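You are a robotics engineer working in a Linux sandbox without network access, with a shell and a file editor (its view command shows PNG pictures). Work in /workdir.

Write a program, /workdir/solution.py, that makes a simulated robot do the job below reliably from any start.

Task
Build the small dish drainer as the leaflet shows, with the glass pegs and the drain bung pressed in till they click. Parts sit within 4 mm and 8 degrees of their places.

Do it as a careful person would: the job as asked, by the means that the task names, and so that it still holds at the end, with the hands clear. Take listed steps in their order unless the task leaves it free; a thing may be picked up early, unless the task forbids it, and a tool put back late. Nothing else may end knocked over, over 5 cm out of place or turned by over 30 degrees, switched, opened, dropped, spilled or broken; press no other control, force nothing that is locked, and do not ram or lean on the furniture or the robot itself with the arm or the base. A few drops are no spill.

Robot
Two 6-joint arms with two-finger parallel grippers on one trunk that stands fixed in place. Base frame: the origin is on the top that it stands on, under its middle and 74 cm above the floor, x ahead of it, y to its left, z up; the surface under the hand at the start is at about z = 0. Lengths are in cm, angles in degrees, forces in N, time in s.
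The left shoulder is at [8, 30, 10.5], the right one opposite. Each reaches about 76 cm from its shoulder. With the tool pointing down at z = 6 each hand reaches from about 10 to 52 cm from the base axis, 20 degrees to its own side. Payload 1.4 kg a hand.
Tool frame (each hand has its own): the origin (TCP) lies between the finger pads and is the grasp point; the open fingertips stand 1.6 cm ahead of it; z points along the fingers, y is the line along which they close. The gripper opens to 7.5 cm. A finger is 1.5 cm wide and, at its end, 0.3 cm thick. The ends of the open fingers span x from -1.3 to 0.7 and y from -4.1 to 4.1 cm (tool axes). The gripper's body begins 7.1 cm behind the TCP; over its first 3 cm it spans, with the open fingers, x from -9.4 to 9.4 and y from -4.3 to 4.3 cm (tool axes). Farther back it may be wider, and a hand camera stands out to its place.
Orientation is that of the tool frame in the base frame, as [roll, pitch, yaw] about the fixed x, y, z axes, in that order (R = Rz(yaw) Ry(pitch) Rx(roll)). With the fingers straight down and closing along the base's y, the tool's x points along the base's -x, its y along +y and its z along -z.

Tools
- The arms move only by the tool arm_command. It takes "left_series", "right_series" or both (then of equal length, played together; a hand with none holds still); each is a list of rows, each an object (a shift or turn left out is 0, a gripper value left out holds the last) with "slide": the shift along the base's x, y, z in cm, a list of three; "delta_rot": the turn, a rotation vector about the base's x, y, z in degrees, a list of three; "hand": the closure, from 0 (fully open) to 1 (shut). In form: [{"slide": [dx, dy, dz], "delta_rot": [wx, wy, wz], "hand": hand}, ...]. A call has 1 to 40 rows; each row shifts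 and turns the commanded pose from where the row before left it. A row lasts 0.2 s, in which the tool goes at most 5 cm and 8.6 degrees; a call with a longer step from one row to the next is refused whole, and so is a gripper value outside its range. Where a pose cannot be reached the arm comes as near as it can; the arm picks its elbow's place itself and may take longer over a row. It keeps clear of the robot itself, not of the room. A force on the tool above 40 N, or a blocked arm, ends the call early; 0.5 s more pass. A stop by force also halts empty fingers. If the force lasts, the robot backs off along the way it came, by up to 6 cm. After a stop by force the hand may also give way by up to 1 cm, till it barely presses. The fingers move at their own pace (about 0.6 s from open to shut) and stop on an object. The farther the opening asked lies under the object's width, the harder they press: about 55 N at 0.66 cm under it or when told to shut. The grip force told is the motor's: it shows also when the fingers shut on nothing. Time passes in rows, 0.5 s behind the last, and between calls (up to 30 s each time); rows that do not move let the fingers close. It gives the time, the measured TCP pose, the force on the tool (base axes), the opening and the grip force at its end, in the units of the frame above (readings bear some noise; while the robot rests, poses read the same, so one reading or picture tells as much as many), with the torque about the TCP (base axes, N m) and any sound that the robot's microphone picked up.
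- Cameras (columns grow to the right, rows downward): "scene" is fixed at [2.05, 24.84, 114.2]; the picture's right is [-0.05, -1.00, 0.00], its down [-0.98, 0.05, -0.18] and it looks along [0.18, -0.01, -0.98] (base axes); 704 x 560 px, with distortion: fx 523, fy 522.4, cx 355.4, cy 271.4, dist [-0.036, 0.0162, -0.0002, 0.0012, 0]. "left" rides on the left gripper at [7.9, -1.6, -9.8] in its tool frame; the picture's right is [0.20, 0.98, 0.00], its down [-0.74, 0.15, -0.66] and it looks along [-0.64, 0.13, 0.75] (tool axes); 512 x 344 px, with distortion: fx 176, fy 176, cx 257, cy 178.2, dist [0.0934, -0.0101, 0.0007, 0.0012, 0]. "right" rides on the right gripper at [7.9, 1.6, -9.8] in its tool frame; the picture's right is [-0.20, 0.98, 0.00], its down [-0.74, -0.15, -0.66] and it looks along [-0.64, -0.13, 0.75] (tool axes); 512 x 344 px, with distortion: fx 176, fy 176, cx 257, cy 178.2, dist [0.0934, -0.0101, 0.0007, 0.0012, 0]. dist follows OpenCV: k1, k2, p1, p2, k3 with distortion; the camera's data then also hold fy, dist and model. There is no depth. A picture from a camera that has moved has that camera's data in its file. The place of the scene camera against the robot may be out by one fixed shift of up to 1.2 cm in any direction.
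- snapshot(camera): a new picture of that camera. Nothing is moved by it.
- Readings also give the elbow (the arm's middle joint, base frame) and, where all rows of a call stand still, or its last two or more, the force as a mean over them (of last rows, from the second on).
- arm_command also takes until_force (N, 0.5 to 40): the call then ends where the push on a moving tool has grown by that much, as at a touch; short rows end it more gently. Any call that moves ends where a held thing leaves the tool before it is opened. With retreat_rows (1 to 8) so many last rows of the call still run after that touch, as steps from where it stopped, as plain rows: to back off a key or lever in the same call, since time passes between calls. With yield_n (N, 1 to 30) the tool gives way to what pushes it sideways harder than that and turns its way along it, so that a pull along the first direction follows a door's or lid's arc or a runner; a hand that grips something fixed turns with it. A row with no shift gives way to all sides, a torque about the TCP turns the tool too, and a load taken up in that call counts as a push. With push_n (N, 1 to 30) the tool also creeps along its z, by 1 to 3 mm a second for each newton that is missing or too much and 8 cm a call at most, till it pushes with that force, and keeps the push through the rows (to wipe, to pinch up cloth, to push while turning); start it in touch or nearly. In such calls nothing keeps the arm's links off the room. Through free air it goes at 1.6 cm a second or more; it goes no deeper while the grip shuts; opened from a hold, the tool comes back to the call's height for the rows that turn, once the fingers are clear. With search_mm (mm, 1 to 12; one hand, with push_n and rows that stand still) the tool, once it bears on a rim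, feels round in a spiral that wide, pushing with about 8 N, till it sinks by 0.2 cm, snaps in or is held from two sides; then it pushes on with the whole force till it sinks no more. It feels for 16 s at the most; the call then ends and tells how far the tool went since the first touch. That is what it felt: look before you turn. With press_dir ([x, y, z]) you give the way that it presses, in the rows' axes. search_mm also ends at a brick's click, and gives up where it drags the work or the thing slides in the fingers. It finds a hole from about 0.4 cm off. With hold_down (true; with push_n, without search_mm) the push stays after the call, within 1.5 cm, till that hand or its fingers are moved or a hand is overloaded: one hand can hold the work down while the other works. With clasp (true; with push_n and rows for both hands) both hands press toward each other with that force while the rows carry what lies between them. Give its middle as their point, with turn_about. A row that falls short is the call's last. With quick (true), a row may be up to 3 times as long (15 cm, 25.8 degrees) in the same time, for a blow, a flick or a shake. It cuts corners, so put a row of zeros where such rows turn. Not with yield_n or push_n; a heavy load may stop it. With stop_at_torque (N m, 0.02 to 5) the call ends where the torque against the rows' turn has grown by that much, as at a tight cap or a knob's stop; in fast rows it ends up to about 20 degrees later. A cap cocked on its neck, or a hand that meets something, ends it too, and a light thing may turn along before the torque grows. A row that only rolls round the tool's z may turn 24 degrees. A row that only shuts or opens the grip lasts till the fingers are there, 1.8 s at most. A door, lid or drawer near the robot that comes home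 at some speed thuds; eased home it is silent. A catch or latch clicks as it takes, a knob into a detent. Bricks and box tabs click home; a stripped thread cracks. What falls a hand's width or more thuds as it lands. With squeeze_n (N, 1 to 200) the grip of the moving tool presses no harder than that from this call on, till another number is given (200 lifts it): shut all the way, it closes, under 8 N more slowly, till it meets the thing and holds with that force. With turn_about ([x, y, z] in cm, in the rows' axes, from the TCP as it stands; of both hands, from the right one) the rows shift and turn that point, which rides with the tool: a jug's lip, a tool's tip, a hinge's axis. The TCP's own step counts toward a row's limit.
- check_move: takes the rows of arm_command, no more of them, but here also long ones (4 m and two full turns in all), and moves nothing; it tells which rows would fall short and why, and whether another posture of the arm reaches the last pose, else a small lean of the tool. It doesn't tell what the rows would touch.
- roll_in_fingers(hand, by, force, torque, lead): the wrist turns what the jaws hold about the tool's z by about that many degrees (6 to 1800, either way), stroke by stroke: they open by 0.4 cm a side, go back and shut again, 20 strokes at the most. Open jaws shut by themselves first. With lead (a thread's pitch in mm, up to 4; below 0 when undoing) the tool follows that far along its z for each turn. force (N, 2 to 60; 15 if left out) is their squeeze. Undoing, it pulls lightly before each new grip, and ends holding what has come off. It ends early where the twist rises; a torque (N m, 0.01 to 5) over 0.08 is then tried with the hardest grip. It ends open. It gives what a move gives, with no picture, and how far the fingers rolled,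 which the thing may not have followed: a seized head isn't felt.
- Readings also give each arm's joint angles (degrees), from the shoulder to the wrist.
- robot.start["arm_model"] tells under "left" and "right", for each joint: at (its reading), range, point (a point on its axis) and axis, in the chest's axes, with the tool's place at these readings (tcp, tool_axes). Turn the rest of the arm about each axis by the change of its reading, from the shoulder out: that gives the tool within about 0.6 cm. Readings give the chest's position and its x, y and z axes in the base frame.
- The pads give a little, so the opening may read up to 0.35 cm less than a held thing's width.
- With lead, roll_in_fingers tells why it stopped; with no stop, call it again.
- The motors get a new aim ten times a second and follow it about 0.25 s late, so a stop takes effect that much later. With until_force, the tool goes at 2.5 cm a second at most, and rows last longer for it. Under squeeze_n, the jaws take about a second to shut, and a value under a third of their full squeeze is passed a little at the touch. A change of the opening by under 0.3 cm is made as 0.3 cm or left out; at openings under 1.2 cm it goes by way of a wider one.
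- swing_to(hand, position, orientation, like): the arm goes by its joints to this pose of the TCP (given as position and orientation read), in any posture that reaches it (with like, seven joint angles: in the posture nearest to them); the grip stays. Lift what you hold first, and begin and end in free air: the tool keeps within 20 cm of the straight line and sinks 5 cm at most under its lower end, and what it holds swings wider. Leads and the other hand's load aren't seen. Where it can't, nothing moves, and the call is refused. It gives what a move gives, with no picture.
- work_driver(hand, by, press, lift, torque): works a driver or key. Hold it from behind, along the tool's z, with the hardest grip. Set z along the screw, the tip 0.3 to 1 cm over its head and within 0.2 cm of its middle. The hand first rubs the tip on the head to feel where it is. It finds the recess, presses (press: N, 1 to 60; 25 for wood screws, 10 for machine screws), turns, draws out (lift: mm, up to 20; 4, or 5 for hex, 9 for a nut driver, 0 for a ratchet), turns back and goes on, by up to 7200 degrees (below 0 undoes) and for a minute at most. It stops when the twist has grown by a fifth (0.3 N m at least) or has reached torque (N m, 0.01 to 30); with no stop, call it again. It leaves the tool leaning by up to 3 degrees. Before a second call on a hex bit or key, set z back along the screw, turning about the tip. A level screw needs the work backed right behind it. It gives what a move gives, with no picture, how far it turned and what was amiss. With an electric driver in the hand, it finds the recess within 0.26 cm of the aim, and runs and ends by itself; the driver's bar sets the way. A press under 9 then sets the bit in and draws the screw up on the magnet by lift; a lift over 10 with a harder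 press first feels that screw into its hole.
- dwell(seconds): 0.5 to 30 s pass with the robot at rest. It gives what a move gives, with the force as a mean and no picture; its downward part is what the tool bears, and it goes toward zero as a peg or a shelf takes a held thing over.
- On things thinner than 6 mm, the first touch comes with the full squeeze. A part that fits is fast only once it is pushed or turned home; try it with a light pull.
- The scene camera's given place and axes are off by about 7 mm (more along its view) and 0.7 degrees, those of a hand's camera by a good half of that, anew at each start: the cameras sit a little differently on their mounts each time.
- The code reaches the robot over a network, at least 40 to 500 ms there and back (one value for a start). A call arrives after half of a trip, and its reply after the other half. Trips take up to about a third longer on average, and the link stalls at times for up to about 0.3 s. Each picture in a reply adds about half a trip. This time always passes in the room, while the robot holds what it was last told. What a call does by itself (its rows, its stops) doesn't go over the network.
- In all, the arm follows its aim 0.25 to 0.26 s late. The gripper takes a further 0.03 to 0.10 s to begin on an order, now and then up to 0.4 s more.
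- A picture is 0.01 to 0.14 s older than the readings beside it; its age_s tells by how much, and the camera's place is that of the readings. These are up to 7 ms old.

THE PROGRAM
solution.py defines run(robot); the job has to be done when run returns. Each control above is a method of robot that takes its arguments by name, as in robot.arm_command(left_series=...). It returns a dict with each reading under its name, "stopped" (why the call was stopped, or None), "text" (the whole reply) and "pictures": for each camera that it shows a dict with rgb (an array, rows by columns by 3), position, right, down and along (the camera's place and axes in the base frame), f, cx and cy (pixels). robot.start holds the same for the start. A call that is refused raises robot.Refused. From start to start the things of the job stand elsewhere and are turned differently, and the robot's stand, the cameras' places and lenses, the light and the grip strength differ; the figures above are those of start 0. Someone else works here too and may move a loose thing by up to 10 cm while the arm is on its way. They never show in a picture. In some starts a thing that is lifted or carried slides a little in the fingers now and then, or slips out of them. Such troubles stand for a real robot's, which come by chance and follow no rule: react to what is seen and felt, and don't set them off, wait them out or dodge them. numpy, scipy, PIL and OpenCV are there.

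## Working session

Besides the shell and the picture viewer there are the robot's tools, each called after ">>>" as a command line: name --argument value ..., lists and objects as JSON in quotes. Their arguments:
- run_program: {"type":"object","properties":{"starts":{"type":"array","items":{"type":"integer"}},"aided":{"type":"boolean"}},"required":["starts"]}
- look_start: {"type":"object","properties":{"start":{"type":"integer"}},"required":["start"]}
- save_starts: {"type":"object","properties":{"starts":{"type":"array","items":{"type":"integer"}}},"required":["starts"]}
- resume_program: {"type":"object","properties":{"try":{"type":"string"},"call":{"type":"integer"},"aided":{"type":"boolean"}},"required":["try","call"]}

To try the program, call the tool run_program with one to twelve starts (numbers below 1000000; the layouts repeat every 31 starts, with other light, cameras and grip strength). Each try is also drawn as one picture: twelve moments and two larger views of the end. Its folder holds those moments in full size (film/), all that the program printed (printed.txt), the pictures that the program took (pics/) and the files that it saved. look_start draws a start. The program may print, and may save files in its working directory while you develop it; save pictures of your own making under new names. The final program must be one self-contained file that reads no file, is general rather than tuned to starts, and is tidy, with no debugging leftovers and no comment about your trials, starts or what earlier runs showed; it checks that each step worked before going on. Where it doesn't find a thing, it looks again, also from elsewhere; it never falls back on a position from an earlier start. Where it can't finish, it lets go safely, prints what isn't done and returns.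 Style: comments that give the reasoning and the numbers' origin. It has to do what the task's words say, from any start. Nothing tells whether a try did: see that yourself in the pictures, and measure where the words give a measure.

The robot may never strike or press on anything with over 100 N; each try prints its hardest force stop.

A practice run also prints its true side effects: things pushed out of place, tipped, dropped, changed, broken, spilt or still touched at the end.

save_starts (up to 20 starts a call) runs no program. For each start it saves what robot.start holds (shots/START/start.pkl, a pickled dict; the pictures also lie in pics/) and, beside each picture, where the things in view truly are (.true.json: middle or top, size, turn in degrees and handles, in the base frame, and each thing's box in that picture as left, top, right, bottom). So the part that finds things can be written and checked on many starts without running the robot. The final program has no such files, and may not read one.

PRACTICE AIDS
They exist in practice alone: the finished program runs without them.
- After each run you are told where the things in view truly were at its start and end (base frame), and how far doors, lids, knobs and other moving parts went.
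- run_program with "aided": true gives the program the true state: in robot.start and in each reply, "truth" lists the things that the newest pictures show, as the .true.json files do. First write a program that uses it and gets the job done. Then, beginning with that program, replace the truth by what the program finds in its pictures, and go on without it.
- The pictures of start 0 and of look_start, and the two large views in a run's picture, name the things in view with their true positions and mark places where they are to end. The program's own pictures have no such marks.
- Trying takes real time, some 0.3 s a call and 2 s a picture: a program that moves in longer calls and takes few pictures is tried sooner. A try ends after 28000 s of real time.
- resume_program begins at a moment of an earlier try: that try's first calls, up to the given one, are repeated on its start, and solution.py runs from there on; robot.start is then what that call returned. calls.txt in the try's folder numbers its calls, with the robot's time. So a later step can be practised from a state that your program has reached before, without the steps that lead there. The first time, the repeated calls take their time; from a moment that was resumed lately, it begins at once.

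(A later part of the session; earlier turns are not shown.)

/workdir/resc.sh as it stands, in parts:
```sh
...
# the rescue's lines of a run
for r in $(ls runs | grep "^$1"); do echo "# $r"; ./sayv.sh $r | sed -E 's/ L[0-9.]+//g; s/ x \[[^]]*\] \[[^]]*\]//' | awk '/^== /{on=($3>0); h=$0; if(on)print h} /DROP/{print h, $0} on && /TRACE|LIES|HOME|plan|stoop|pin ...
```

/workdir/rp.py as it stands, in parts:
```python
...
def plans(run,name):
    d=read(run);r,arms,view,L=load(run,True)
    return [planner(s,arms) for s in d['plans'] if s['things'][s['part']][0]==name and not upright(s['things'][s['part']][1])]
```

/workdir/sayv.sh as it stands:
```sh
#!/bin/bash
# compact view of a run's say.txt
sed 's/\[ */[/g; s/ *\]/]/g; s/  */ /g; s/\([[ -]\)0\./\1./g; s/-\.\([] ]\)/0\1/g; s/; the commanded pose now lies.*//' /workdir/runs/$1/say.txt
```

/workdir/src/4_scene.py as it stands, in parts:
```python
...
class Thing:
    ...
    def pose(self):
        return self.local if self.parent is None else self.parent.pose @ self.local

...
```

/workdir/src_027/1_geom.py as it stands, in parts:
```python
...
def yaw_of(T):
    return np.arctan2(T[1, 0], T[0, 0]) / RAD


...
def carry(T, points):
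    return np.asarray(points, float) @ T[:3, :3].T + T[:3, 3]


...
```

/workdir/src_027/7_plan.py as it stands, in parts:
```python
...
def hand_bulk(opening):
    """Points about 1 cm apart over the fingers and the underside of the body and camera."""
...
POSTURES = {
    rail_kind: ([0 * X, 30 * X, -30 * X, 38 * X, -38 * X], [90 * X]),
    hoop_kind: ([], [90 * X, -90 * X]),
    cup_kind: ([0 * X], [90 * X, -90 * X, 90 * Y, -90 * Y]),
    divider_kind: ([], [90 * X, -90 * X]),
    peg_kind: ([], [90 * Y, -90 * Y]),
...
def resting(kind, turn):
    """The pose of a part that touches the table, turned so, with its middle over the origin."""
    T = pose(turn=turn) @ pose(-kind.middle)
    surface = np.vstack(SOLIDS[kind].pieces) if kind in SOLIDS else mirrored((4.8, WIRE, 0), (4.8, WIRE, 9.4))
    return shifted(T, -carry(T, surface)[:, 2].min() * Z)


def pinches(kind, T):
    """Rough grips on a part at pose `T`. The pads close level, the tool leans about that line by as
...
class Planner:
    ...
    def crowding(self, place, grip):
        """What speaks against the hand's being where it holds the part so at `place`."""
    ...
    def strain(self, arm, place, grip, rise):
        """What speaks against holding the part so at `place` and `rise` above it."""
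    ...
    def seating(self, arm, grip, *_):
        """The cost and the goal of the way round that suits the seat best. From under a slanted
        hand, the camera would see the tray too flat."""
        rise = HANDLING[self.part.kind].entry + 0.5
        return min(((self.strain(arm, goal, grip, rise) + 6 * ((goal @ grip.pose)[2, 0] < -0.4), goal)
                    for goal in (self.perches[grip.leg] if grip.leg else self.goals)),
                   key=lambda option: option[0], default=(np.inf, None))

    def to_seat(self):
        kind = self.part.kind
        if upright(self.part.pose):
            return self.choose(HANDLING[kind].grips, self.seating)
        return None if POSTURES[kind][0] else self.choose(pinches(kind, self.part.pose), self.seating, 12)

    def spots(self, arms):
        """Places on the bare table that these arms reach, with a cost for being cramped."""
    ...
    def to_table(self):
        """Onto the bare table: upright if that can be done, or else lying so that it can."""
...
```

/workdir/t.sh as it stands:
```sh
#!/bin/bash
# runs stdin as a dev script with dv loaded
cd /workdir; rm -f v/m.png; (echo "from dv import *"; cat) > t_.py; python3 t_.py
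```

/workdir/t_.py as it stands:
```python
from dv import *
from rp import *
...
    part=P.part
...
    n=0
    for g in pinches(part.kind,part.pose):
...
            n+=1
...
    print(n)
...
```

```bash
cd /workdir && ./t.sh <<'E'
from rp import *
for run in ('027_start136','027_start153'):
    P=plans(run,'divider')[-1]
    part=P.part
    print(run,carry(part.pose,part.kind.middle),part.pose[:3,2],part.pose[:3,1],'seat',P.goals[0][:3,3],yaw_of(P.goals[0]))
    n=0
    for g in pinches(part.kind,part.pose):
        s=[P.strain(a,part.pose,g,2.4) for _,a in P.arms]
        if min(s)<np.inf:
            n+=1
            if n<14: print('%.1f'%g.cost,g.pose[:3,3].round(1),g.pose[:3,2],g.width,np.round(s,1),[['%.1f/%.1f'%(P.crowding(goal,g),P.strain(a,goal,g,8.65)) for goal in P.goals] for _,a in P.arms])
    print(n)
    for _,a in P.arms: print(a.side,[(round(c,1),s[:2]) for c,s in P.spots({a})])
E
```

```text
027_start136 [ 19.33 -11.01   0.32] [ 0.31 -0.95  0.  ] [0. 0. 1.] seat [30.99 12.42  1.2 ] -94.6427673900027
1.3 [0.  1.5 9.4] [-0. -1. -0.] 4.85 [ 4. inf] [['inf/inf', 'inf/inf'], ['inf/inf', 'inf/inf']]
1.3 [-0.   1.5  9. ] [ 0. -1. -0.] 4.85 [10.3  inf] [['inf/inf', 'inf/inf'], ['inf/inf', 'inf/inf']]
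1.5 [-0.   1.7  9.7] [-0.   -0.95  0.31] 4.85 [3.2 inf] [['inf/inf', 'inf/inf'], ['inf/inf', 'inf/inf']]
1.5 [0.  1.6 9.1] [-0.   -0.95 -0.31] 4.85 [4.9 inf] [['inf/inf', 'inf/inf'], ['inf/inf', 'inf/inf']]
1.5 [-0.   1.7  8.8] [ 0.   -0.95 -0.31] 4.85 [12. inf] [['inf/inf', 'inf/inf'], ['inf/inf', 'inf/inf']]
1.5 [-0.   1.6  9.3] [ 0.   -0.95  0.31] 4.85 [inf 4.7] [['inf/inf', 'inf/inf'], ['inf/inf', 'inf/inf']]
2.0 [0.  1.8 9.1] [-0.   -0.83  0.56] 4.85 [ 6. inf] [['inf/inf', 'inf/inf'], ['inf/inf', 'inf/inf']]
2.0 [0.  1.6 9.6] [-0.   -0.83 -0.56] 4.85 [6.1 inf] [['5.8/inf', '5.8/7.3'], ['5.8/inf', '5.8/inf']]
2.0 [-0.   1.8  9.3] [ 0.   -0.83 -0.56] 4.85 [14.8  inf] [['1.2/inf', '1.2/1.7'], ['1.2/inf', '1.2/1.2']]
2.0 [0.  1.6 8.8] [ 0.   -0.83  0.56] 4.85 [inf  0.] [['inf/inf', 'inf/inf'], ['inf/inf', 'inf/inf']]
2.2 [-0.   1.5  7.7] [-0. -1. -0.] 4.85 [3.4 inf] [['inf/inf', 'inf/inf'], ['inf/inf', 'inf/inf']]
2.2 [-0.   1.5  7.3] [ 0. -1. -0.] 4.85 [7.  8.4] [['inf/inf', 'inf/inf'], ['inf/inf', 'inf/inf']]
2.3 [-0.   1.5  9.8] [-0.   -0.76 -0.65] 4.85 [7.5 inf] [['5.6/inf', '5.6/7.2'], ['5.6/inf', '5.6/inf']]
55
right [(np.float32(1.2), array([14, -3])), (np.float32(1.6), array([ 10, -64])), (np.float32(1.7), array([19,  2])), (np.float32(1.7), array([ 44, -34])), (np.float32(1.8), array([ 44, -12])), (np.float32(1.9), array([ 11, -57])), (np.float32(2.0), array([9, 6])), (np.float32(2.1), array([26,  2])), (np.float32(2.1), array([ 34, -32])), (np.float32(2.1), array([ 45, -45]))]
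left [(np.float32(1.2), array([ 2, 58])), (np.float32(1.2), array([ 8, 62])), (np.float32(1.2), array([13, -7])), (np.float32(1.3), array([14,  0])), (np.float32(1.8), array([21,  2])), (np.float32(2.0), array([ 9, 55])), (np.float32(2.1), array([ 2, 66])), (np.float32(2.1), array([13, 67])), (np.float32(2.2), array([44, 17])), (np.float32(2.4), array([28,  2]))]
027_start153 [21.43  5.18  0.33] [-0.89  0.46  0.  ] [-0.01 -0.03  1.  ] seat [29.96 16.09  1.2 ] -95.9827232080485
1.3 [-0.   1.5  9.4] [-0. -1. -0.] 4.85 [0.4 1.5] [['inf/inf', 'inf/inf'], ['inf/inf', 'inf/inf']]
1.3 [0.  1.5 9. ] [ 0. -1. -0.] 4.85 [inf 0.8] [['inf/inf', 'inf/inf'], ['inf/inf', 'inf/inf']]
1.5 [0.  1.7 9.7] [-0.   -0.95  0.31] 4.85 [0.4 1.2] [['inf/inf', 'inf/inf'], ['inf/inf', 'inf/inf']]
1.5 [0.  1.6 9.1] [-0.   -0.95 -0.31] 4.85 [0.4 2. ] [['inf/inf', 'inf/inf'], ['inf/inf', 'inf/inf']]
1.5 [0.  1.7 8.8] [-0.   -0.95 -0.31] 4.85 [inf 1.2] [['inf/inf', 'inf/inf'], ['inf/inf', 'inf/inf']]
1.5 [0.  1.6 9.3] [ 0.   -0.95  0.31] 4.85 [inf 1.1] [['inf/inf', 'inf/inf'], ['inf/inf', 'inf/inf']]
2.0 [0.  1.6 9.6] [-0.   -0.83 -0.56] 4.85 [0.5 2.8] [['5.8/inf', '5.8/inf'], ['5.8/inf', '5.8/9.4']]
2.2 [-0.   1.5  7.7] [-0. -1. -0.] 4.85 [0.5 1.5] [['inf/inf', 'inf/inf'], ['inf/inf', 'inf/inf']]
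2.2 [-0.   1.5  7.3] [ 0. -1. -0.] 4.85 [inf  1.] [['inf/inf', 'inf/inf'], ['inf/inf', 'inf/inf']]
2.3 [0.  1.5 9.8] [-0.   -0.76 -0.65] 4.85 [0.5 inf] [['5.6/inf', '5.6/inf'], ['5.6/inf', '5.6/11.0']]
2.4 [-0.   1.7  8. ] [-0.   -0.95  0.31] 4.85 [1.3 2.1] [['inf/inf', 'inf/inf'], ['inf/inf', 'inf/inf']]
2.4 [-0.   1.6  7.4] [-0.   -0.95 -0.31] 4.85 [0.5 1.9] [['inf/inf', 'inf/inf'], ['inf/inf', 'inf/inf']]
2.4 [0.  1.7 7.1] [-0.   -0.95 -0.31] 4.85 [inf 0.8] [['inf/inf', 'inf/inf'], ['inf/inf', 'inf/inf']]
31
left [(np.float32(1.2), array([14,  2])), (np.float32(1.3), array([12, -6])), (np.float32(1.3), array([ 2, 58])), (np.float32(1.3), array([ 2, 65])), (np.float32(1.5), array([21,  3])), (np.float32(2.0), array([38, 57])), (np.float32(2.1), array([43,  9])), (np.float32(2.2), array([43, 18])), (np.float32(2.6), array([31, 56])), (np.float32(2.6), array([43, 25]))]
right [(np.float32(1.2), array([  4, -64])), (np.float32(1.2), array([ 11, -65])), (np.float32(1.2), array([14,  2])), (np.float32(1.4), array([  8, -58])), (np.float32(1.5), array([ 17, -61])), (np.float32(1.5), array([21,  3])), (np.float32(1.8), array([41, -8])), (np.float32(1.8), array([13, -5])), (np.float32(2.1), array([ 43, -49])), (np.float32(2.1), array([ 43, -42]))]
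```

```bash
cd /workdir; cat drops.py | head -30
```

```text
from dv import *
NAME={'rail':'drainer rail','hoop':'plate hoop','peg':'glass peg','divider':'cup divider','bung':'drain bung','cup':'cutlery cup'}
KINDS={k.name:k for k in globals().values() if isinstance(k,Kind)}
def drops(runs=None):
    for run in runs or sorted(glob.glob('/workdir/runs/024*')):
        run=run.split('/')[-1];r,arms,view,L=load(run,True);i=0
        while i<len(L):
            if L[i]['tag'].startswith('drop'):
                name=L[i]['tag'].split()[1];things=L[i]['things'];vs=[view(k) for k in range(i,i+7)]
                for v in vs:v.arm.table=v.e['table']
                scene=Scene();part=None
                for n,T,miss,par in things:
                    if T is None: continue
                    t=scene.add(KINDS[n],None,T);t.par=par
                    if miss and n==name and par is None: part=t
                if part is None or len(L)<i+7: i+=7; continue
                c=carry(part.pose,part.kind.top/2*Z)
                tr={tuple(t['centre']):t for v in vs for t in v.e['truth'] or [] if t['name']==NAME[name]}
                known=[carry(t.pose,t.kind.top/2*Z) for t in scene.things if t.kind is part.kind and t is not part]
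                old={tuple(t['centre']) for e in L[:i] for t in e['truth'] or [] if t['name']==NAME[name] and e['tag'].startswith('drop')}
                tr=[t for k,t in tr.items() if all(norm(np.array(k)-q)>1.6 for q in known) or t.get('tilt',0)>15]
                tr.sort(key=lambda t:(any(norm(np.array(t['centre'])-o)<.5 for o in old),norm((t['centre']-c)[:2])))
                yield dict(run=run,i=i,name=name,stage=L[i]['tag'][-1],views=vs,scene=scene,part=part,centre=c,truth=tr[0] if tr else None)
                i+=7
            else:i+=1
if __name__=='__main__':
    ims={}
    for d in drops():
        t=d['truth'];print(d['run'][-2:],d['i'],d['name'],d['stage'],'from',d['centre'].round(0),t and (t['centre'],t['tilt'],'%.0f'%norm((t['centre']-d['centre'])[:2])))
        v=d['views'][0];p=np.array(t['centre']) if t else d['centre']*(1,1,0)
```

```bash
cd /workdir && cat src/1_geom.py; cat dv.py
```

```text
import functools
import itertools

import cv2
import numpy as np
from numpy.linalg import inv, norm
from scipy.spatial import ConvexHull
from scipy.spatial.transform import Rotation

# ---------------------------------------------------------------------------------------------
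# Poses: 4x4 matrices in cm. Small motions are six numbers: a shift and a turn in degrees.
# ---------------------------------------------------------------------------------------------

X, Y, Z = np.eye(3)
RAD = np.pi / 180


def unit(v):
    return v / np.maximum(norm(v, axis=-1, keepdims=True), 1e-9)


def pose(shift=(0, 0, 0), turn=(0, 0, 0)):
    T = np.eye(4)
    T[:3, :3] = cv2.Rodrigues(RAD * np.array(turn, float))[0]
    T[:3, 3] = shift
    return T


def flat(x, y, yaw=0, z=0):
    return pose((x, y, z), yaw * Z)


def turn_of(R):
    return Rotation.from_matrix(R[:3, :3]).as_rotvec(degrees=True)


def yaw_of(T):
    return np.arctan2(T[1, 0], T[0, 0]) / RAD


def motion(T):
    return np.r_[T[:3, 3], turn_of(T)]


def carry(T, points):
    return np.asarray(points, float) @ T[:3, :3].T + T[:3, 3]


def shifted(T, shift):
    return pose(shift) @ T


def spread(shift, turn, frame=np.eye(4)):
    """Covariance of a small motion that has these deviations along and about `frame`'s axes."""
    R, t = frame[:3, :3], frame[:3, 3]
    A = np.block([[R, RAD * np.cross(t, R.T).T], [np.zeros((3, 3)), R]])
    return A @ np.diag(np.r_[shift * np.ones(3), turn * np.ones(3)] ** 2) @ A.T


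def facing(yaw, lean=(0, 0, 0)):
    """Fingers down, the hand camera looking toward `yaw`; then turned by `lean` (base axes)."""
    return pose(turn=lean) @ pose(turn=yaw * Z) @ pose(turn=180 * Y)


class Chain:
    """Kinematics from the arm's own description; `offsets` and `stand` correct it."""
    JOINTS = [0, 1, 3, 4, 5, 6]     # the third of the seven readings belongs to no joint
    # Degrees kept from the stops in planning, and in the corrections that follow. The wrist's
    # pitch works near its stop whenever the fingers point down, and its command runs ahead of it.
    MARGIN = np.array([3, 3, 3, 7, 3, 3])
    LAST = np.array([0.5, 0.5, 0.5, 3, 0.5, 0.5])

    def __init__(self, model, chest):
        self.home, limits, points, axes = (np.array(model[key], float)[self.JOINTS]
                                           for key in ('at', 'range', 'point', 'axis'))
        self.low, self.high = limits.T
        self.points, self.axes = points + chest, unit(axes)
        self.tool = pose(np.add(model['tcp'], chest), turn_of(np.transpose(model['tool_axes'])))
        self.offsets, self.stand = np.zeros(6), np.eye(4)

    def links(self, q):
        """The tool's pose, and a point and the direction of each joint's axis."""
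        T, points, axes = self.stand, [], []
        for point, axis, angle in zip(self.points, self.axes, q + self.offsets - self.home):
            points.append(carry(T, point))
            axes.append(T[:3, :3] @ axis)
            step = pose(turn=angle * axis)
            step[:3, 3] = point - carry(step, point)
            T = T @ step
        return T @ self.tool, np.array(points), np.array(axes)

    def forward(self, q):
        return self.links(q)[0]

    def solve(self, goal, q=None, pivot=(0, 0, 0), margin=MARGIN):
        """Joints for `goal`, and how far they miss it. At a stop the tool leans about `pivot`."""
        if q is None:
            x, y, _ = goal[:3, 3] - self.points[0]
            q = np.r_[self.axes[0, 2] * np.arctan2(y, x) / RAD, self.home[1:]]
        low, high, aim = self.low + margin, self.high - margin, carry(goal, pivot)
        weight = 0.03               # cm that one degree is worth: the place comes first
        for _ in range(40):
            T, points, axes = self.links(q)
            at = carry(T, pivot)
            off = np.r_[aim - at, turn_of(goal[:3, :3] @ T[:3, :3].T)]
            J = np.vstack([RAD * np.cross(axes, at - points).T, weight * axes.T])
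            error = off * np.repeat([1, weight], 3)
            for _ in range(2):
                step = np.linalg.solve(J.T @ J + 2e-5 * np.eye(6), J.T @ error)
                J = J * ~((q <= low) & (step < 0) | (q >= high) & (step > 0))
            if abs(step).max() < 0.005:
                break
            q = np.clip(q + step * min(1, 25 / abs(step).max()), low, high)
        return q, norm(off[:3]) + norm(off[3:]) / 5
# offline helpers on top of the program's own classes
import pickle,glob,sys
import numpy as np,cv2
np.set_printoptions(precision=2,suppress=True,linewidth=200)
for f in sorted(glob.glob('/workdir/src/[1-9]_*.py')): exec(compile(open(f).read(),f,'exec'))
from mont import mont
def draw(view,items,s=3,crop=True,size=460,gamma=.7,rgb=None):
    im=(255*((view.rgb if rgb is None else rgb)[:,:,::-1].clip(0,255)/255.)**gamma).astype(np.uint8);U=[]
    for o,T in items:
        at,n,seen,J=view.trace(getattr(o,'rows',o),T);U.append(at[seen])
    A=np.vstack(U+[np.zeros((0,2))])
    if crop is True and len(A):
        lo=A.min(0)-8;hi=A.max(0)+8;c=(lo+hi)/2;s=size/max(hi-lo);W=H=size
    elif crop and crop is not True:
        c=np.array(crop[:2]);s=size/crop[2];W=H=size
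    else: c=np.array([256,125]);W,H=int(512*s),int(250*s)
    M=np.array([[s,0,W/2-c[0]*s],[0,s,H/2-c[1]*s]]);im=cv2.warpAffine(im,M,(W,H),flags=cv2.INTER_CUBIC)
    for u,col in zip(U,[(0,0,255),(0,255,255),(255,0,255),(255,255,0)]*9):
        for p in u@M[:,:2].T+M[:,2]: cv2.circle(im,(int(p[0]*16),int(p[1]*16)),13,col,-1,cv2.LINE_AA,4)
    return im
def label(im,t): cv2.putText(im,str(t),(4,16),0,.55,(0,255,255),1,cv2.LINE_AA);return im
def page(ims,cols=4,name='m'): mont(ims,f'/workdir/v/{name}.png',cols,1,False,1)
class Fake:
    def __init__(s,start): s.start=start
@functools.lru_cache(1)
def read(run):
    f=open(f'/workdir/runs/{run}/log.pkl','rb');a=pickle.load(f)
    if isinstance(a,dict): return a
    d=dict(start=a[1],log=[],plans=[],hunts=[])
    try:
        while True:
            k,v=pickle.load(f);d['log' if k=='view' else k].append(v)
    except Exception: return d
def load(run,calibrated=False):
    d=read(run);r=Fake(d['start']);arms={s:Arm(r,s) for s in('left','right')}
    def view(i,cal=calibrated):
        e=d['log'][i];a=arms[e['side']];a.q=e['q'];a.opening=e['opening']
        if cal: a.chain.offsets=e['offsets'];a.chain.stand=e['stand'];a.mount=e['mount'];a.table=e['table']
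        v=View(e['pic'],a);v.e=e;v.raw=e['pic']['rgb'];return v
    return r,arms,view,d['log']
def truth(s):
    import json
    o={}
    for f in glob.glob(f'/workdir/shots/{s%31}/pics/*.true.json'):
        for t in json.load(open(f))['things']:
            if t['centre'] not in [u['centre'] for u in o.get(t['name'],[])]: o.setdefault(t['name'],[]).append(t)
    return o
def fits(run,ids,crop=None,size=460,cols=4,which=None,gamma=.7,bare=False):
    r,arms,view,L=load(run,True);o=[]
    for i in ids:
        v=view(i);F=v.e['fits'];F=F if which is None else [F[k] for k in which if -len(F)<=k<len(F)]
        o.append(label(draw(v,[] if bare else [(f['rows'],f['pose']) for f in F],size/512,crop or False,size,gamma,v.raw),f"{i} {v.e['tag']}"))
    page(o,cols)
def shapefit(obs,make,p0,sd,iters=6,quiet=False):
    """obs: list of (view, T_cam_from_obj guess, doubt 6x6, keep(rows)->mask or None); make(p)->rows. Per-view pose + shared shape."""
    p0=np.array(p0,float);p=p0.copy();sd=np.array(sd,float);n=len(p);xs=[np.zeros(6) for _ in obs]
    for it in range(iters):
        reach=4 if it<2 else 3 if it<4 else 2
        rows=make(p);D=[]
        for k in range(n):
            q=p.copy();q[k]+=1e-4;D.append(make(q))
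        N=n+6*len(obs);H=np.zeros((N,N));g=np.zeros(N);H[:n,:n]=np.diag(sd**-2.);g[:n]=-(p-p0)/sd**2;sh=[]
        for i,(v,G,C,keep) in enumerate(obs):
            T=G@pose(*xs[i].reshape(2,3));at,nr,seen,J=v.trace(rows,T)
            if keep is not None: seen&=keep(rows)
            Jp=np.stack([((v.trace(d,T)[0]-at)*nr).sum(1)/1e-4 if len(d)==len(rows) else 0*at[:,0] for d in D],1)[seen]
            steps,st=v.contrast(at[seen],nr[seen],rows[seen,KIND],reach)
            l,m,r=st[:,:-2],st[:,1:-1],st[:,2:];pk=(m>l)&(m>=r)&(m>.5);me=pk*np.sqrt(np.maximum(m,0))*np.exp(-(steps[1:-1]/reach)**2)
            k=np.arange(len(m)),me.argmax(1);l,m,r=l[k],m[k],r[k];off=steps[1:-1][k[1]]+(r-l)/np.maximum(8*m-4*(l+r),1e-6)
            w=pk[k]*np.clip(m/2,0,1)/(1+(3*off/reach)**2)/.5
            A=np.zeros((len(off),N));A[:,:n]=Jp;sl=slice(n+6*i,n+6*i+6);A[:,sl]=J[seen];Ci=inv(C+1e-9*np.eye(6))
            H+=A.T*w@A;g+=A.T@(w*off);H[sl,sl]+=Ci;g[sl]-=Ci@xs[i];sh.append(np.mean((w>.3)&(abs(off)<1)))
        d=np.linalg.solve(H,g);p+=d[:n]
        for i in range(len(obs)):xs[i]=xs[i]+d[n+6*i:n+6*i+6]
    if not quiet:
        with np.printoptions(precision=3): print('p',p,'\nsd',np.sqrt(np.diag(inv(H))[:n]))
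        print('share',np.array(sh))
    return p,[G@pose(*x.reshape(2,3)) for (v,G,C,k),x in zip(obs,xs)]
def rect(e,c,half,kind,wall,corner,n,radius=0):
    for s in(-1,1):
        a,b=half
        e.add(c+np.c_[np.linspace(corner-a,a-corner,n[0]),np.full(n[0],s*b),np.zeros(n[0])],-s*X,kind,face=wall*s*Y,radius=radius)
        e.add(c+np.c_[np.full(n[1],s*a),np.linspace(corner-b,b-corner,n[1]),np.zeros(n[1])],s*Y,kind,face=wall*s*X,radius=radius)
def seg(e,a,b,n,kind,**m):
    a,b=np.array(a,float),np.array(b,float);e.add(a+(np.arange(n)[:,None]+.5)/n*(b-a),unit(b-a),kind,**m)
def named(P,f): return lambda p:f(type('G',(),dict(zip(P,p))))
def run_fit(obs,P,SD,f,iters=8):
    mk=named(P,f);p,Ts=shapefit(obs,mk,list(P.values()),[SD.get(k,.3) for k in P],iters)
    print(' '.join('%s %.2f'%(k,x) for k,x in zip(P,p)));return mk(p),Ts
```

```bash
cd /workdir && for r in $(ls runs | grep -E '^0(1[6-9]|2)'); do grep -H -B3 'slipped out' runs/$r/say.txt 2>/dev/null | grep -E 'slipped out|>[0-9]+ t' | sed 's/runs\///; s/\/say.txt//' | sed 's/\[ */[/g; s/  */ /g' | cut -c1-150 | tail -4; done | head -70; ls runs | wc -l
```

```text
021_start22:TROUBLE the cup slipped out of the fingers
021_start8:TROUBLE the rail slipped out of the fingers
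023_start34:TROUBLE the rail slipped out of the fingers
023_start44:TROUBLE the hoop slipped out of the fingers
023_start51:TROUBLE the bung slipped out of the fingers
023_start51- L0.30 L0.04 >521 t1218 l p [19.32 16.9 5.05] z [0.35 -0.03 -0.94] F [0.3 -1.2 0.8] op 1.06 {'until_force': 4} stopped in row 7 (left hand
023_start51:TROUBLE the bung slipped out of the fingers
023_start52:TROUBLE the rail slipped out of the fingers
026_start107:TROUBLE the hoop slipped out of the fingers
026_start111:TROUBLE the rail slipped out of the fingers
026_start111:TROUBLE the hoop slipped out of the fingers
026_start112:TROUBLE the rail slipped out of the fingers
027_start140:TROUBLE the hoop slipped out of the fingers
027_start151:TROUBLE the rail slipped out of the fingers
027_start151:TROUBLE the rail slipped out of the fingers
102
```

```bash
cd /workdir && ./sayv.sh 027_start153 | awk '/^== bung/{on=1} on' | sed -E 's/ L[0-9.]+//g' | cut -c1-230 | head -90
```

```text
== bung 0 462
 v131 bung 1.00 52 [.07 .21 -.12 .13 .07 .02] v132 bung 1.00 50 [-.03 -.01 -.1 .03 .04 -.01]
 v133 bung 1.00 32 [.11 .01 -.16 .06 .01 .03] raw [.02 -.02 .08 -.42 -.2 .03] shut 1.25 [.02 -.02 .08 -.42 -.2 .03] axis [-.01 . -1.] x [-.5 .87 .] [62.2 26.69 92.76 59.72 89.03 2.06]
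 DROP bung 1 [19.23 10.93 15.53] c476
 >477 t1138 l p [18.98 11.35 18.72] z [.08 -.13 -.99] F [.3 -.4 .2] op 2.44 ['heard: thud', 'heard=thud']

TROUBLE the bung was dropped
== bung 1 480
 SEARCH bung
 TRACE v134 [19.14 11.1 16.76] 89/0.86 [28.5 6.8 1.2] [-.04 -.01 1.] 88/0.86 [28.5 6.7 1.1] [-.05 -.01 1.] 87/0.85 [28.5 6.8 1.1] [.04 .01 -1.]
 TRACE v141 [28.48 6.75 1.2] 108/0.87 [28.4 6.6 1.3] [-.02 -.02 1.] 103/0.89 [28.4 6.6 1.4] [.01 -.05 1.] 102/0.89 [28.4 6.6 1.4] [.01 -.04 1.]
 LIES [28.42 6.65 1.9] [-.02 -.02 1.] sink -.60
 v148 bung 1.00 49 [-.16 .14 -.23 .19 .15 -.01] v149 bung .91 43 [-.05 .06 -.3 .19 .16 .]
 v150 bung .73 33 [-.21 .15 -.36 .25 .22 -.03] raw [.16 -.06 .05 .08 .07 .08] shut 1.25 [.16 -.06 .05 .08 .07 .08] axis [.18 -.05 -.98] x [-.89 .41 -.18] [46.01 13.85 108.62 47.35 94.83 21.14]
 v151 base .92 374 [.19 .05 -.07 -.23 -.14 -.36]
 v152 base .97 228 [.06 -.09 -.04 -.23 .13 .25] held .73 .94 33 [.01 -.01 -.02 -.01 -.02 .] [.26 -.41 -.26 -6.91 -4.04 0] SLID off [-.08 -.02 3.06 -6.6 -3.54 -.81]
 v153 base .97 224 [-.01 -.02 .05 -.05 .19 -.2] held .55 .81 .81 31 [.02 -.02 -.01 -.01 -.04 .] [.25 -.39 -.28 -6.11 -3.58 0] off [0 -.43 2.36 -.66 .39 -.32]
 >530 t1276 l p [17.82 17.53 4.9] z [. -.03 -1.] F [-2. 1.6 -2.2] op 1.25 {'until_force': 4} stopped in row 18 (left hand): the force on the tool changed by as much as was asked 
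 PECK [. .] [-.12 -.05 .57 .07 .29 .37] [-2. 1.6 -2.2] 1.25
 >535 t1289 l p [17.79 17.52 4.9] z [. -.03 -1.] F [-1.1 .4 1.8] op 1.25 {'until_force': 4} stopped in row 10 (left hand): the force on the tool changed by as much as was asked 
 PECK [.08 .02] [-.09 -.08 .57 -.1 .19 -.03] [-1.1 .4 1.8] 1.25
 >536 t1306 l p [17.91 17.61 4.44] z [-.02 -.03 -1.] F [.9 -2.1 2.] op 1.25 {'push_n': 8, 'press_dir': [0, 0, -1], 'search_mm': 4} stopped in row 8 (left hand): it sank and bears again, or is held from two sides ['the left tool we
 RUB [-.1 .19 .11 -.22 1.75 1.23]
 v154 base .96 171 [-.12 -.03 .05 -.1 .26 .24] held .94 .94 .97 33 [-.05 -.01 -.03 -.04 .04 0] [.06 -.17 -.14 -2.57 -1.44 0] off [-.36 .47 .42 6.55 5.79 .76]
 v155 base .92 185 [-.08 .02 .52 -.31 -.52 .28] held .94 1.00 1.00 33 [-.05 . -.04 -.03 .04 -.01] [.06 -.16 -.15 -2.79 -1.57 -.01] off [-.17 .14 .26 .44 1.34 .74]
 PECK [.12 .04] [.16 .19 .16 .13 -.17 .05] [.3 .9 -5.2] 1.25
 >544 t1323 l p [18.12 17.31 4.64] z [.01 -.05 -1.] F [2.3 -1.8 -4.9] op 1.25 {'until_force': 5} 
 DOWN [.09 -.09 -.39 -.22 -.37 .14]
 >545 t1340 l p [18.15 17.24 4.44] z [. -.03 -1.] F [-2.1 1.6 2.8] op 1.25 {'push_n': 10, 'press_dir': [0, 0, -1], 'search_mm': 4} ['the left tool went since the first touch: [-.01, -.02, -.13]']
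 >546 t1343 l p [18.17 17.23 4.48] z [. -.03 -1.] F [-.1 .7 -5.7] op 1.25 {'push_n': 1, 'press_dir': [0, 0, -1]} 
 >547 t1345 l p [18.15 17.26 4.41] z [0 -.03 -1.] F [-1.6 1.1 8.6] op 1.25 {'push_n': 15, 'press_dir': [0, 0, -1]} 
 >548 t1348 l p [18.23 17.2 4.46] z [. -.03 -1.] F [-.1 .4 -2.9] op 1.25 {'push_n': 1, 'press_dir': [0, 0, -1]} 
 >549 t1350 l p [18.17 17.25 4.31] z [0 -.03 -1.] F [-.5 .6 16.9] op 1.25 {'push_n': 22, 'press_dir': [0, 0, -1]} 
 >550 t1353 l p [18.2 17.2 4.38] z [. -.03 -1.] F [-1. 2.1 -3.4] op 1.25 {'push_n': 1, 'press_dir': [0, 0, -1]} 
 >551 t1356 l p [18.17 17.27 4.27] z [. -.03 -1.] F [-.2 -1.9 23.2] op 1.25 {'push_n': 28, 'press_dir': [0, 0, -1]} 
 >552 t1358 l p [18.24 17.2 4.41] z [. -.03 -1.] F [-.2 2.7 -6.3] op 1.25 {'push_n': 1, 'press_dir': [0, 0, -1]} 
 >553 t1361 l p [18.1 17.38 4.13] z [0 -.03 -1.] F [-.3 -1.4 23.8] op 1.25 {'push_n': 30, 'press_dir': [0, 0, -1]} 
 >554 t1363 l p [18.25 17.23 4.37] z [. -.03 -1.] F [-1.3 1.8 -6.7] op 1.25 {'push_n': 1, 'press_dir': [0, 0, -1]} 
 >555 t1369 l p [28.16 6.55 7.25] z [.07 . -1.] F [-2.3 1.2 -1.] op 1.25 ['heard: pop', 'heard=pop']
 >557 t1373 l p [28.22 6.58 6.45] z [.05 -.01 -1.] F [-.7 1.5 3.8] op 1.25 {'until_force': 4} stopped in row 4 (left hand): the force on the tool changed by as much as was asked 
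 SET [-.11 -.09 2.28 -.58 .72 -.32] [-.1 1.3 4.2]

TROUBLE the bung did not click
== bung 2 562
 SEARCH bung
 TRACE v156 [28.42 6.65 1.9] 74/0.77 [28.8 6.3 3.3] [-.05 -.07 -1.] 72/0.79 [28.9 6.4 3.7] [.04 -.03 1.] 68/0.75 [29. 6.4 3.5] [-.19 -.23 -.96]
 LIES [28.83 6.34 2.66] [-.05 -.07 -1.] sink .60

TROUBLE neither arm can take the bung as it lies
== hoop 0 577

TROUBLE neither arm can take the hoop as it lies
== hoop 0 577

TROUBLE neither arm can take the hoop as it lies
== hoop 0 577

TROUBLE neither arm can take the hoop as it lies
== hoop 0 577

TROUBLE neither arm can take the hoop as it lies
== divider 0 577

TROUBLE neither arm can take the divider as it lies
== bung 0 577

TROUBLE neither arm can take the bung as it lies
```

```bash
cd /workdir && ./sayv.sh 027_start153 | grep -E '^ ?.*>53[5-9] |>54[0-4] ' | sed -E 's/ L[0-9.]+//g' | cut -c1-420; grep -h -c "heard: pop" runs/*/say.txt | sort | uniq -c; grep -l "heard: pop" runs/*/say.txt; grep -h "heard: snap" runs/02[3-7]*/say.txt | grep -o "{.*}" | sort | uniq -c;  grep -h -o "heard: [a-z, ]*" runs/*/say.txt | sort | uniq -c
```

```text
 >535 t1289 l p [17.79 17.52 4.9] z [. -.03 -1.] F [-1.1 .4 1.8] op 1.25 {'until_force': 4} stopped in row 10 (left hand): the force on the tool changed by as much as was asked 
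 >536 t1306 l p [17.91 17.61 4.44] z [-.02 -.03 -1.] F [.9 -2.1 2.] op 1.25 {'push_n': 8, 'press_dir': [0, 0, -1], 'search_mm': 4} stopped in row 8 (left hand): it sank and bears again, or is held from two sides ['the left tool went since the first touch: [.07, .04, -.41]', 'heard: snap', 'heard=snap']
 >544 t1323 l p [18.12 17.31 4.64] z [.01 -.05 -1.] F [2.3 -1.8 -4.9] op 1.25 {'until_force': 5} 
     99 0
      1 1
runs/027_start153/say.txt
     20 {'push_n': 10, 'press_dir': [0, 0, -1], 'search_mm': 4}
      1 {'push_n': 12, 'press_dir': [0, 0, -1]}
     84 {'push_n': 15, 'press_dir': [0, 0, -1]}
     26 {'push_n': 22, 'press_dir': [0, 0, -1]}
      9 {'push_n': 8, 'press_dir': [0, 0, -1], 'search_mm': 4}
      1 {'until_force': 5}
      1 heard: pop
    275 heard: snap
     43 heard: thud
      2 heard: thud, thud
```

```bash
cd /workdir && for s in 136 153; do ./sayv.sh 027_start$s | awk '/^== divider/{on=1} /^== peg/{on=0} on' | sed -E 's/ L[0-9.]+//g' | cut -c1-200 | head -20; done; ./t.sh <<'E'
from rp import *
import time
for run in ('027_start136','027_start153'):
    for P in plans(run,'divider'):
        t=time.time();a=P.to_seat();b=P.to_table();print(run,a and a[0].side,b and (b[0].side,b[2][:3,3]),time.time()-t)
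E
```

```text
== divider 0 326
 v89 divider stand 1.00 101 [-.2 .21 .1 .13 .26 -.81] v90 divider stand .98 114 [-.05 .05 .2 .2 .36 -.09]
 v91 divider stand 1.00 93 [-.15 -.09 .31 -.19 .34 .39] raw [-.04 .01 -.07 -.28 .35 -.22] shut .32 [-.04 .01 -.07 -.28 .35 -.22] axis [.03 -.32 -.95] x [-.08 .94 -.32] [60.08 24.28 80.86 59.9 78.99 -2
 DROP divider 1 [27.39 -4.75 14.26] c341
 >342 t659 l p [26.62 -3.56 23.27] z [.1 -.41 -.91] F [1.5 -1.4 1.8] op 1.4 ['heard: thud, thud', 'heard=thud, thud']

TROUBLE the divider was dropped
== divider 1 345
 SEARCH divider
 TRACE v92 [26.97 -4.12 19.48] 295/0.97 [19.3 -11. .3] [.3 -.95 -.01] 295/0.97 [19.3 -11. .2] [.3 -.95 -.01] 295/0.97 [19.2 -11. .3] [.3 -.95 -.01]
 TRACE v99 [19.25 -11.04 .28] 382/0.97 [19.3 -11. .2] [.31 -.95 .] 343/0.97 [19.3 -11. .2] [.31 -.95 .] 343/0.97 [19.3 -11. .2] [.31 -.95 .]
 LIES [19.33 -11.01 .32] [.31 -.95 .] sink -.10

TROUBLE neither arm can take the divider as it lies
== divider 0 917

TROUBLE neither arm can take the divider as it lies
== divider 0 257
 v73 divider stand .88 114 [-.21 .09 .06 .09 .01 -.74] v74 divider stand .87 116 [-.01 .04 .06 -.04 -.04 -.13]
 v75 divider stand .96 95 [-.03 -.1 .11 .07 .1 -.08] raw [.15 .02 -.02 .24 .01 -.36] shut .31 [.15 .02 -.02 .24 .01 -.36] axis [.02 -.31 -.95] x [-.03 .95 -.31] [63.45 24.77 79.66 57.75 82.35 -23.54]
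 DROP divider 1 [29.91 8.59 14.8] c272
 >273 t645 l p [28.58 9.06 23.85] z [.13 -.36 -.92] F [2.1 -2.2 2.1] op 1.41 ['heard: thud', 'heard=thud']

TROUBLE the divider was dropped
== divider 1 276
 SEARCH divider
 TRACE v76 [29.11 8.84 19.92] 268/0.98 [21.4 5.2 0] [-.89 .46 .] 267/0.98 [21.4 5.2 0] [-.89 .46 .] 267/0.98 [21.4 5.2 0] [-.89 .46 .]
 TRACE v83 [21.41 5.18 -.02] 361/0.98 [21.4 5.2 -.1] [-.89 .46 .] 325/0.98 [21.4 5.2 -.1] [-.89 .46 .] 325/0.98 [21.4 5.2 0] [-.89 .46 .]
 LIES [21.43 5.18 .33] [-.89 .46 .] sink -.40

TROUBLE neither arm can take the divider as it lies
== divider 0 577

TROUBLE neither arm can take the divider as it lies
== bung 0 577

TROUBLE neither arm can take the bung as it lies
027_start136 None None 0.8860430717468262
027_start136 None None 0.9582681655883789
027_start153 None None 0.7537751197814941
027_start153 None None 0.8368551731109619
```

```bash
cd /workdir && ./t.sh <<'E'
from rp import *
for run in ('027_start136','027_start153'):
    P=plans(run,'divider')[0];kind=divider_kind
    L=[a for _,a in P.arms if a.side=='left'][0]
    for turn in POSTURES[kind][1]:
        T=resting(kind,turn);print(run,turn,T[:3,3])
        for g in pinches(kind,T):
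            tool=T@g.pose
            ok=tool[2,2]<-.5 and carry(tool,hand_bulk(g.opening))[:,2].min()>0
            c=[P.strain(L,goal,g,8.65) for goal in P.goals]
            if g.pose[2,2]<-.5 and g.width>1 and g.pose[2,3]>8.5: print('%.1f'%g.cost,g.pose[:3,3].round(1),g.pose[:3,2],'x',g.pose[:3,0],ok,'%.2f'%carry(tool,hand_bulk(g.opening))[:,2].min(),np.round(c,1),'%.1f'%P.seating(L,g)[0],'%.1f'%P.crowding(P.goals[0],g))
E
```

```text
027_start136 [90.  0.  0.] [0.   5.25 0.2 ]
0.7 [0.  0.7 9.6] [-0.   -0.83 -0.56] x [ 0.   -0.56  0.83] False -0.78 [inf inf] inf 5.8
0.7 [-0.   0.9  9.3] [ 0.   -0.83 -0.56] x [ 0.    0.56 -0.83] False -0.78 [inf 1.2] 7.2 1.2
1.0 [0.  0.6 9.8] [-0.   -0.77 -0.64] x [ 0.   -0.64  0.77] False -0.78 [inf inf] inf 5.7
1.0 [-0.   0.9  9.5] [ 0.   -0.77 -0.64] x [ 0.    0.64 -0.77] False -0.78 [inf 0.1] 6.1 0.1
1.4 [0.  1.1 9.6] [-0.   -0.83 -0.56] x [ 0.   -0.56  0.83] False -0.33 [inf inf] inf 5.8
1.4 [-0.   1.4  9.3] [ 0.   -0.83 -0.56] x [ 0.    0.56 -0.83] False -0.33 [inf 1.2] 7.2 1.2
1.7 [0.  1.1 9.8] [-0.   -0.77 -0.64] x [ 0.   -0.64  0.77] False -0.33 [inf inf] inf 5.7
1.7 [-0.   1.3  9.5] [ 0.   -0.77 -0.64] x [ 0.    0.64 -0.77] False -0.33 [inf 0.1] 6.1 0.1
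2.0 [0.  1.6 9.6] [-0.   -0.83 -0.56] x [ 0.   -0.56  0.83] True 0.10 [inf inf] inf 5.8
2.0 [-0.   1.8  9.3] [ 0.   -0.83 -0.56] x [ 0.    0.56 -0.83] True 0.10 [inf 1.2] 7.2 1.2
2.3 [0.  1.5 9.8] [-0.   -0.77 -0.64] x [ 0.   -0.64  0.77] True 0.10 [inf inf] inf 5.7
2.3 [-0.   1.8  9.5] [ 0.   -0.77 -0.64] x [ 0.    0.64 -0.77] True 0.10 [inf 0.1] 6.1 0.1
027_start136 [-90.  -0.  -0.] [ 0.   -5.25  0.2 ]
0.7 [ 0.  -0.9  9.3] [ 0.    0.83 -0.56] x [ 0.   -0.56 -0.83] False -0.78 [1.2 inf] 7.2 1.2
0.7 [ 0.  -0.7  9.6] [-0.    0.83 -0.56] x [0.   0.56 0.83] False -0.78 [inf inf] inf 5.8
1.0 [ 0.  -0.9  9.5] [ 0.    0.77 -0.64] x [ 0.   -0.64 -0.77] False -0.78 [0.1 inf] 6.1 0.1
1.0 [ 0.  -0.6  9.8] [-0.    0.77 -0.64] x [0.   0.64 0.77] False -0.78 [inf inf] inf 5.7
1.4 [ 0.  -1.4  9.3] [ 0.    0.83 -0.56] x [ 0.   -0.56 -0.83] False -0.33 [1.2 inf] 7.2 1.2
1.4 [-0.  -1.1  9.6] [-0.    0.83 -0.56] x [0.   0.56 0.83] False -0.33 [inf inf] inf 5.8
1.7 [ 0.  -1.3  9.5] [ 0.    0.77 -0.64] x [ 0.   -0.64 -0.77] False -0.33 [0.1 inf] 6.1 0.1
1.7 [ 0.  -1.1  9.8] [-0.    0.77 -0.64] x [0.   0.64 0.77] False -0.33 [inf inf] inf 5.7
2.0 [ 0.  -1.8  9.3] [ 0.    0.83 -0.56] x [ 0.   -0.56 -0.83] True 0.10 [1.2 inf] 7.2 1.2
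2.0 [-0.  -1.6  9.6] [-0.    0.83 -0.56] x [0.   0.56 0.83] True 0.10 [inf inf] inf 5.8
2.3 [ 0.  -1.8  9.5] [ 0.    0.77 -0.64] x [ 0.   -0.64 -0.77] True 0.10 [0.1 inf] 6.1 0.1
2.3 [-0.  -1.5  9.8] [-0.    0.77 -0.64] x [0.   0.64 0.77] True 0.10 [inf inf] inf 5.7
027_start153 [90.  0.  0.] [0.   5.25 0.2 ]
0.7 [0.  0.7 9.6] [-0.   -0.83 -0.56] x [ 0.   -0.56  0.83] False -0.78 [inf inf] inf 5.8
0.7 [-0.   0.9  9.3] [ 0.   -0.83 -0.56] x [ 0.    0.56 -0.83] False -0.78 [inf 1.2] 7.2 1.2
1.0 [0.  0.6 9.8] [-0.   -0.77 -0.64] x [ 0.   -0.64  0.77] False -0.78 [inf inf] inf 5.7
1.0 [-0.   0.9  9.5] [ 0.   -0.77 -0.64] x [ 0.    0.64 -0.77] False -0.78 [inf 0.1] 6.1 0.1
1.4 [0.  1.1 9.6] [-0.   -0.83 -0.56] x [ 0.   -0.56  0.83] False -0.33 [inf inf] inf 5.8
1.4 [-0.   1.4  9.3] [ 0.   -0.83 -0.56] x [ 0.    0.56 -0.83] False -0.33 [inf 1.2] 7.2 1.2
1.7 [0.  1.1 9.8] [-0.   -0.77 -0.64] x [ 0.   -0.64  0.77] False -0.33 [inf inf] inf 5.7
1.7 [-0.   1.3  9.5] [ 0.   -0.77 -0.64] x [ 0.    0.64 -0.77] False -0.33 [inf 0.1] 6.1 0.1
2.0 [0.  1.6 9.6] [-0.   -0.83 -0.56] x [ 0.   -0.56  0.83] True 0.10 [inf inf] inf 5.8
2.0 [-0.   1.8  9.3] [ 0.   -0.83 -0.56] x [ 0.    0.56 -0.83] True 0.10 [inf 1.2] 7.2 1.2
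2.3 [0.  1.5 9.8] [-0.   -0.77 -0.64] x [ 0.   -0.64  0.77] True 0.10 [inf inf] inf 5.7
2.3 [-0.   1.8  9.5] [ 0.   -0.77 -0.64] x [ 0.    0.64 -0.77] True 0.10 [inf 0.1] 6.1 0.1
027_start153 [-90.  -0.  -0.] [ 0.   -5.25  0.2 ]
0.7 [ 0.  -0.9  9.3] [ 0.    0.83 -0.56] x [ 0.   -0.56 -0.83] False -0.78 [1.2 inf] 7.2 1.2
0.7 [ 0.  -0.7  9.6] [-0.    0.83 -0.56] x [0.   0.56 0.83] False -0.78 [inf inf] inf 5.8
1.0 [ 0.  -0.9  9.5] [ 0.    0.77 -0.64] x [ 0.   -0.64 -0.77] False -0.78 [0.1 inf] 6.1 0.1
1.0 [ 0.  -0.6  9.8] [-0.    0.77 -0.64] x [0.   0.64 0.77] False -0.78 [inf inf] inf 5.7
1.4 [ 0.  -1.4  9.3] [ 0.    0.83 -0.56] x [ 0.   -0.56 -0.83] False -0.33 [1.2 inf] 7.2 1.2
1.4 [-0.  -1.1  9.6] [-0.    0.83 -0.56] x [0.   0.56 0.83] False -0.33 [inf inf] inf 5.8
1.7 [ 0.  -1.3  9.5] [ 0.    0.77 -0.64] x [ 0.   -0.64 -0.77] False -0.33 [0.1 inf] 6.1 0.1
1.7 [ 0.  -1.1  9.8] [-0.    0.77 -0.64] x [0.   0.64 0.77] False -0.33 [inf inf] inf 5.7
2.0 [ 0.  -1.8  9.3] [ 0.    0.83 -0.56] x [ 0.   -0.56 -0.83] True 0.10 [1.2 inf] 7.2 1.2
2.0 [-0.  -1.6  9.6] [-0.    0.83 -0.56] x [0.   0.56 0.83] True 0.10 [inf inf] inf 5.8
2.3 [ 0.  -1.8  9.5] [ 0.    0.77 -0.64] x [ 0.   -0.64 -0.77] True 0.10 [0.1 inf] 6.1 0.1
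2.3 [-0.  -1.5  9.8] [-0.    0.77 -0.64] x [0.   0.64 0.77] True 0.10 [inf inf] inf 5.7
```

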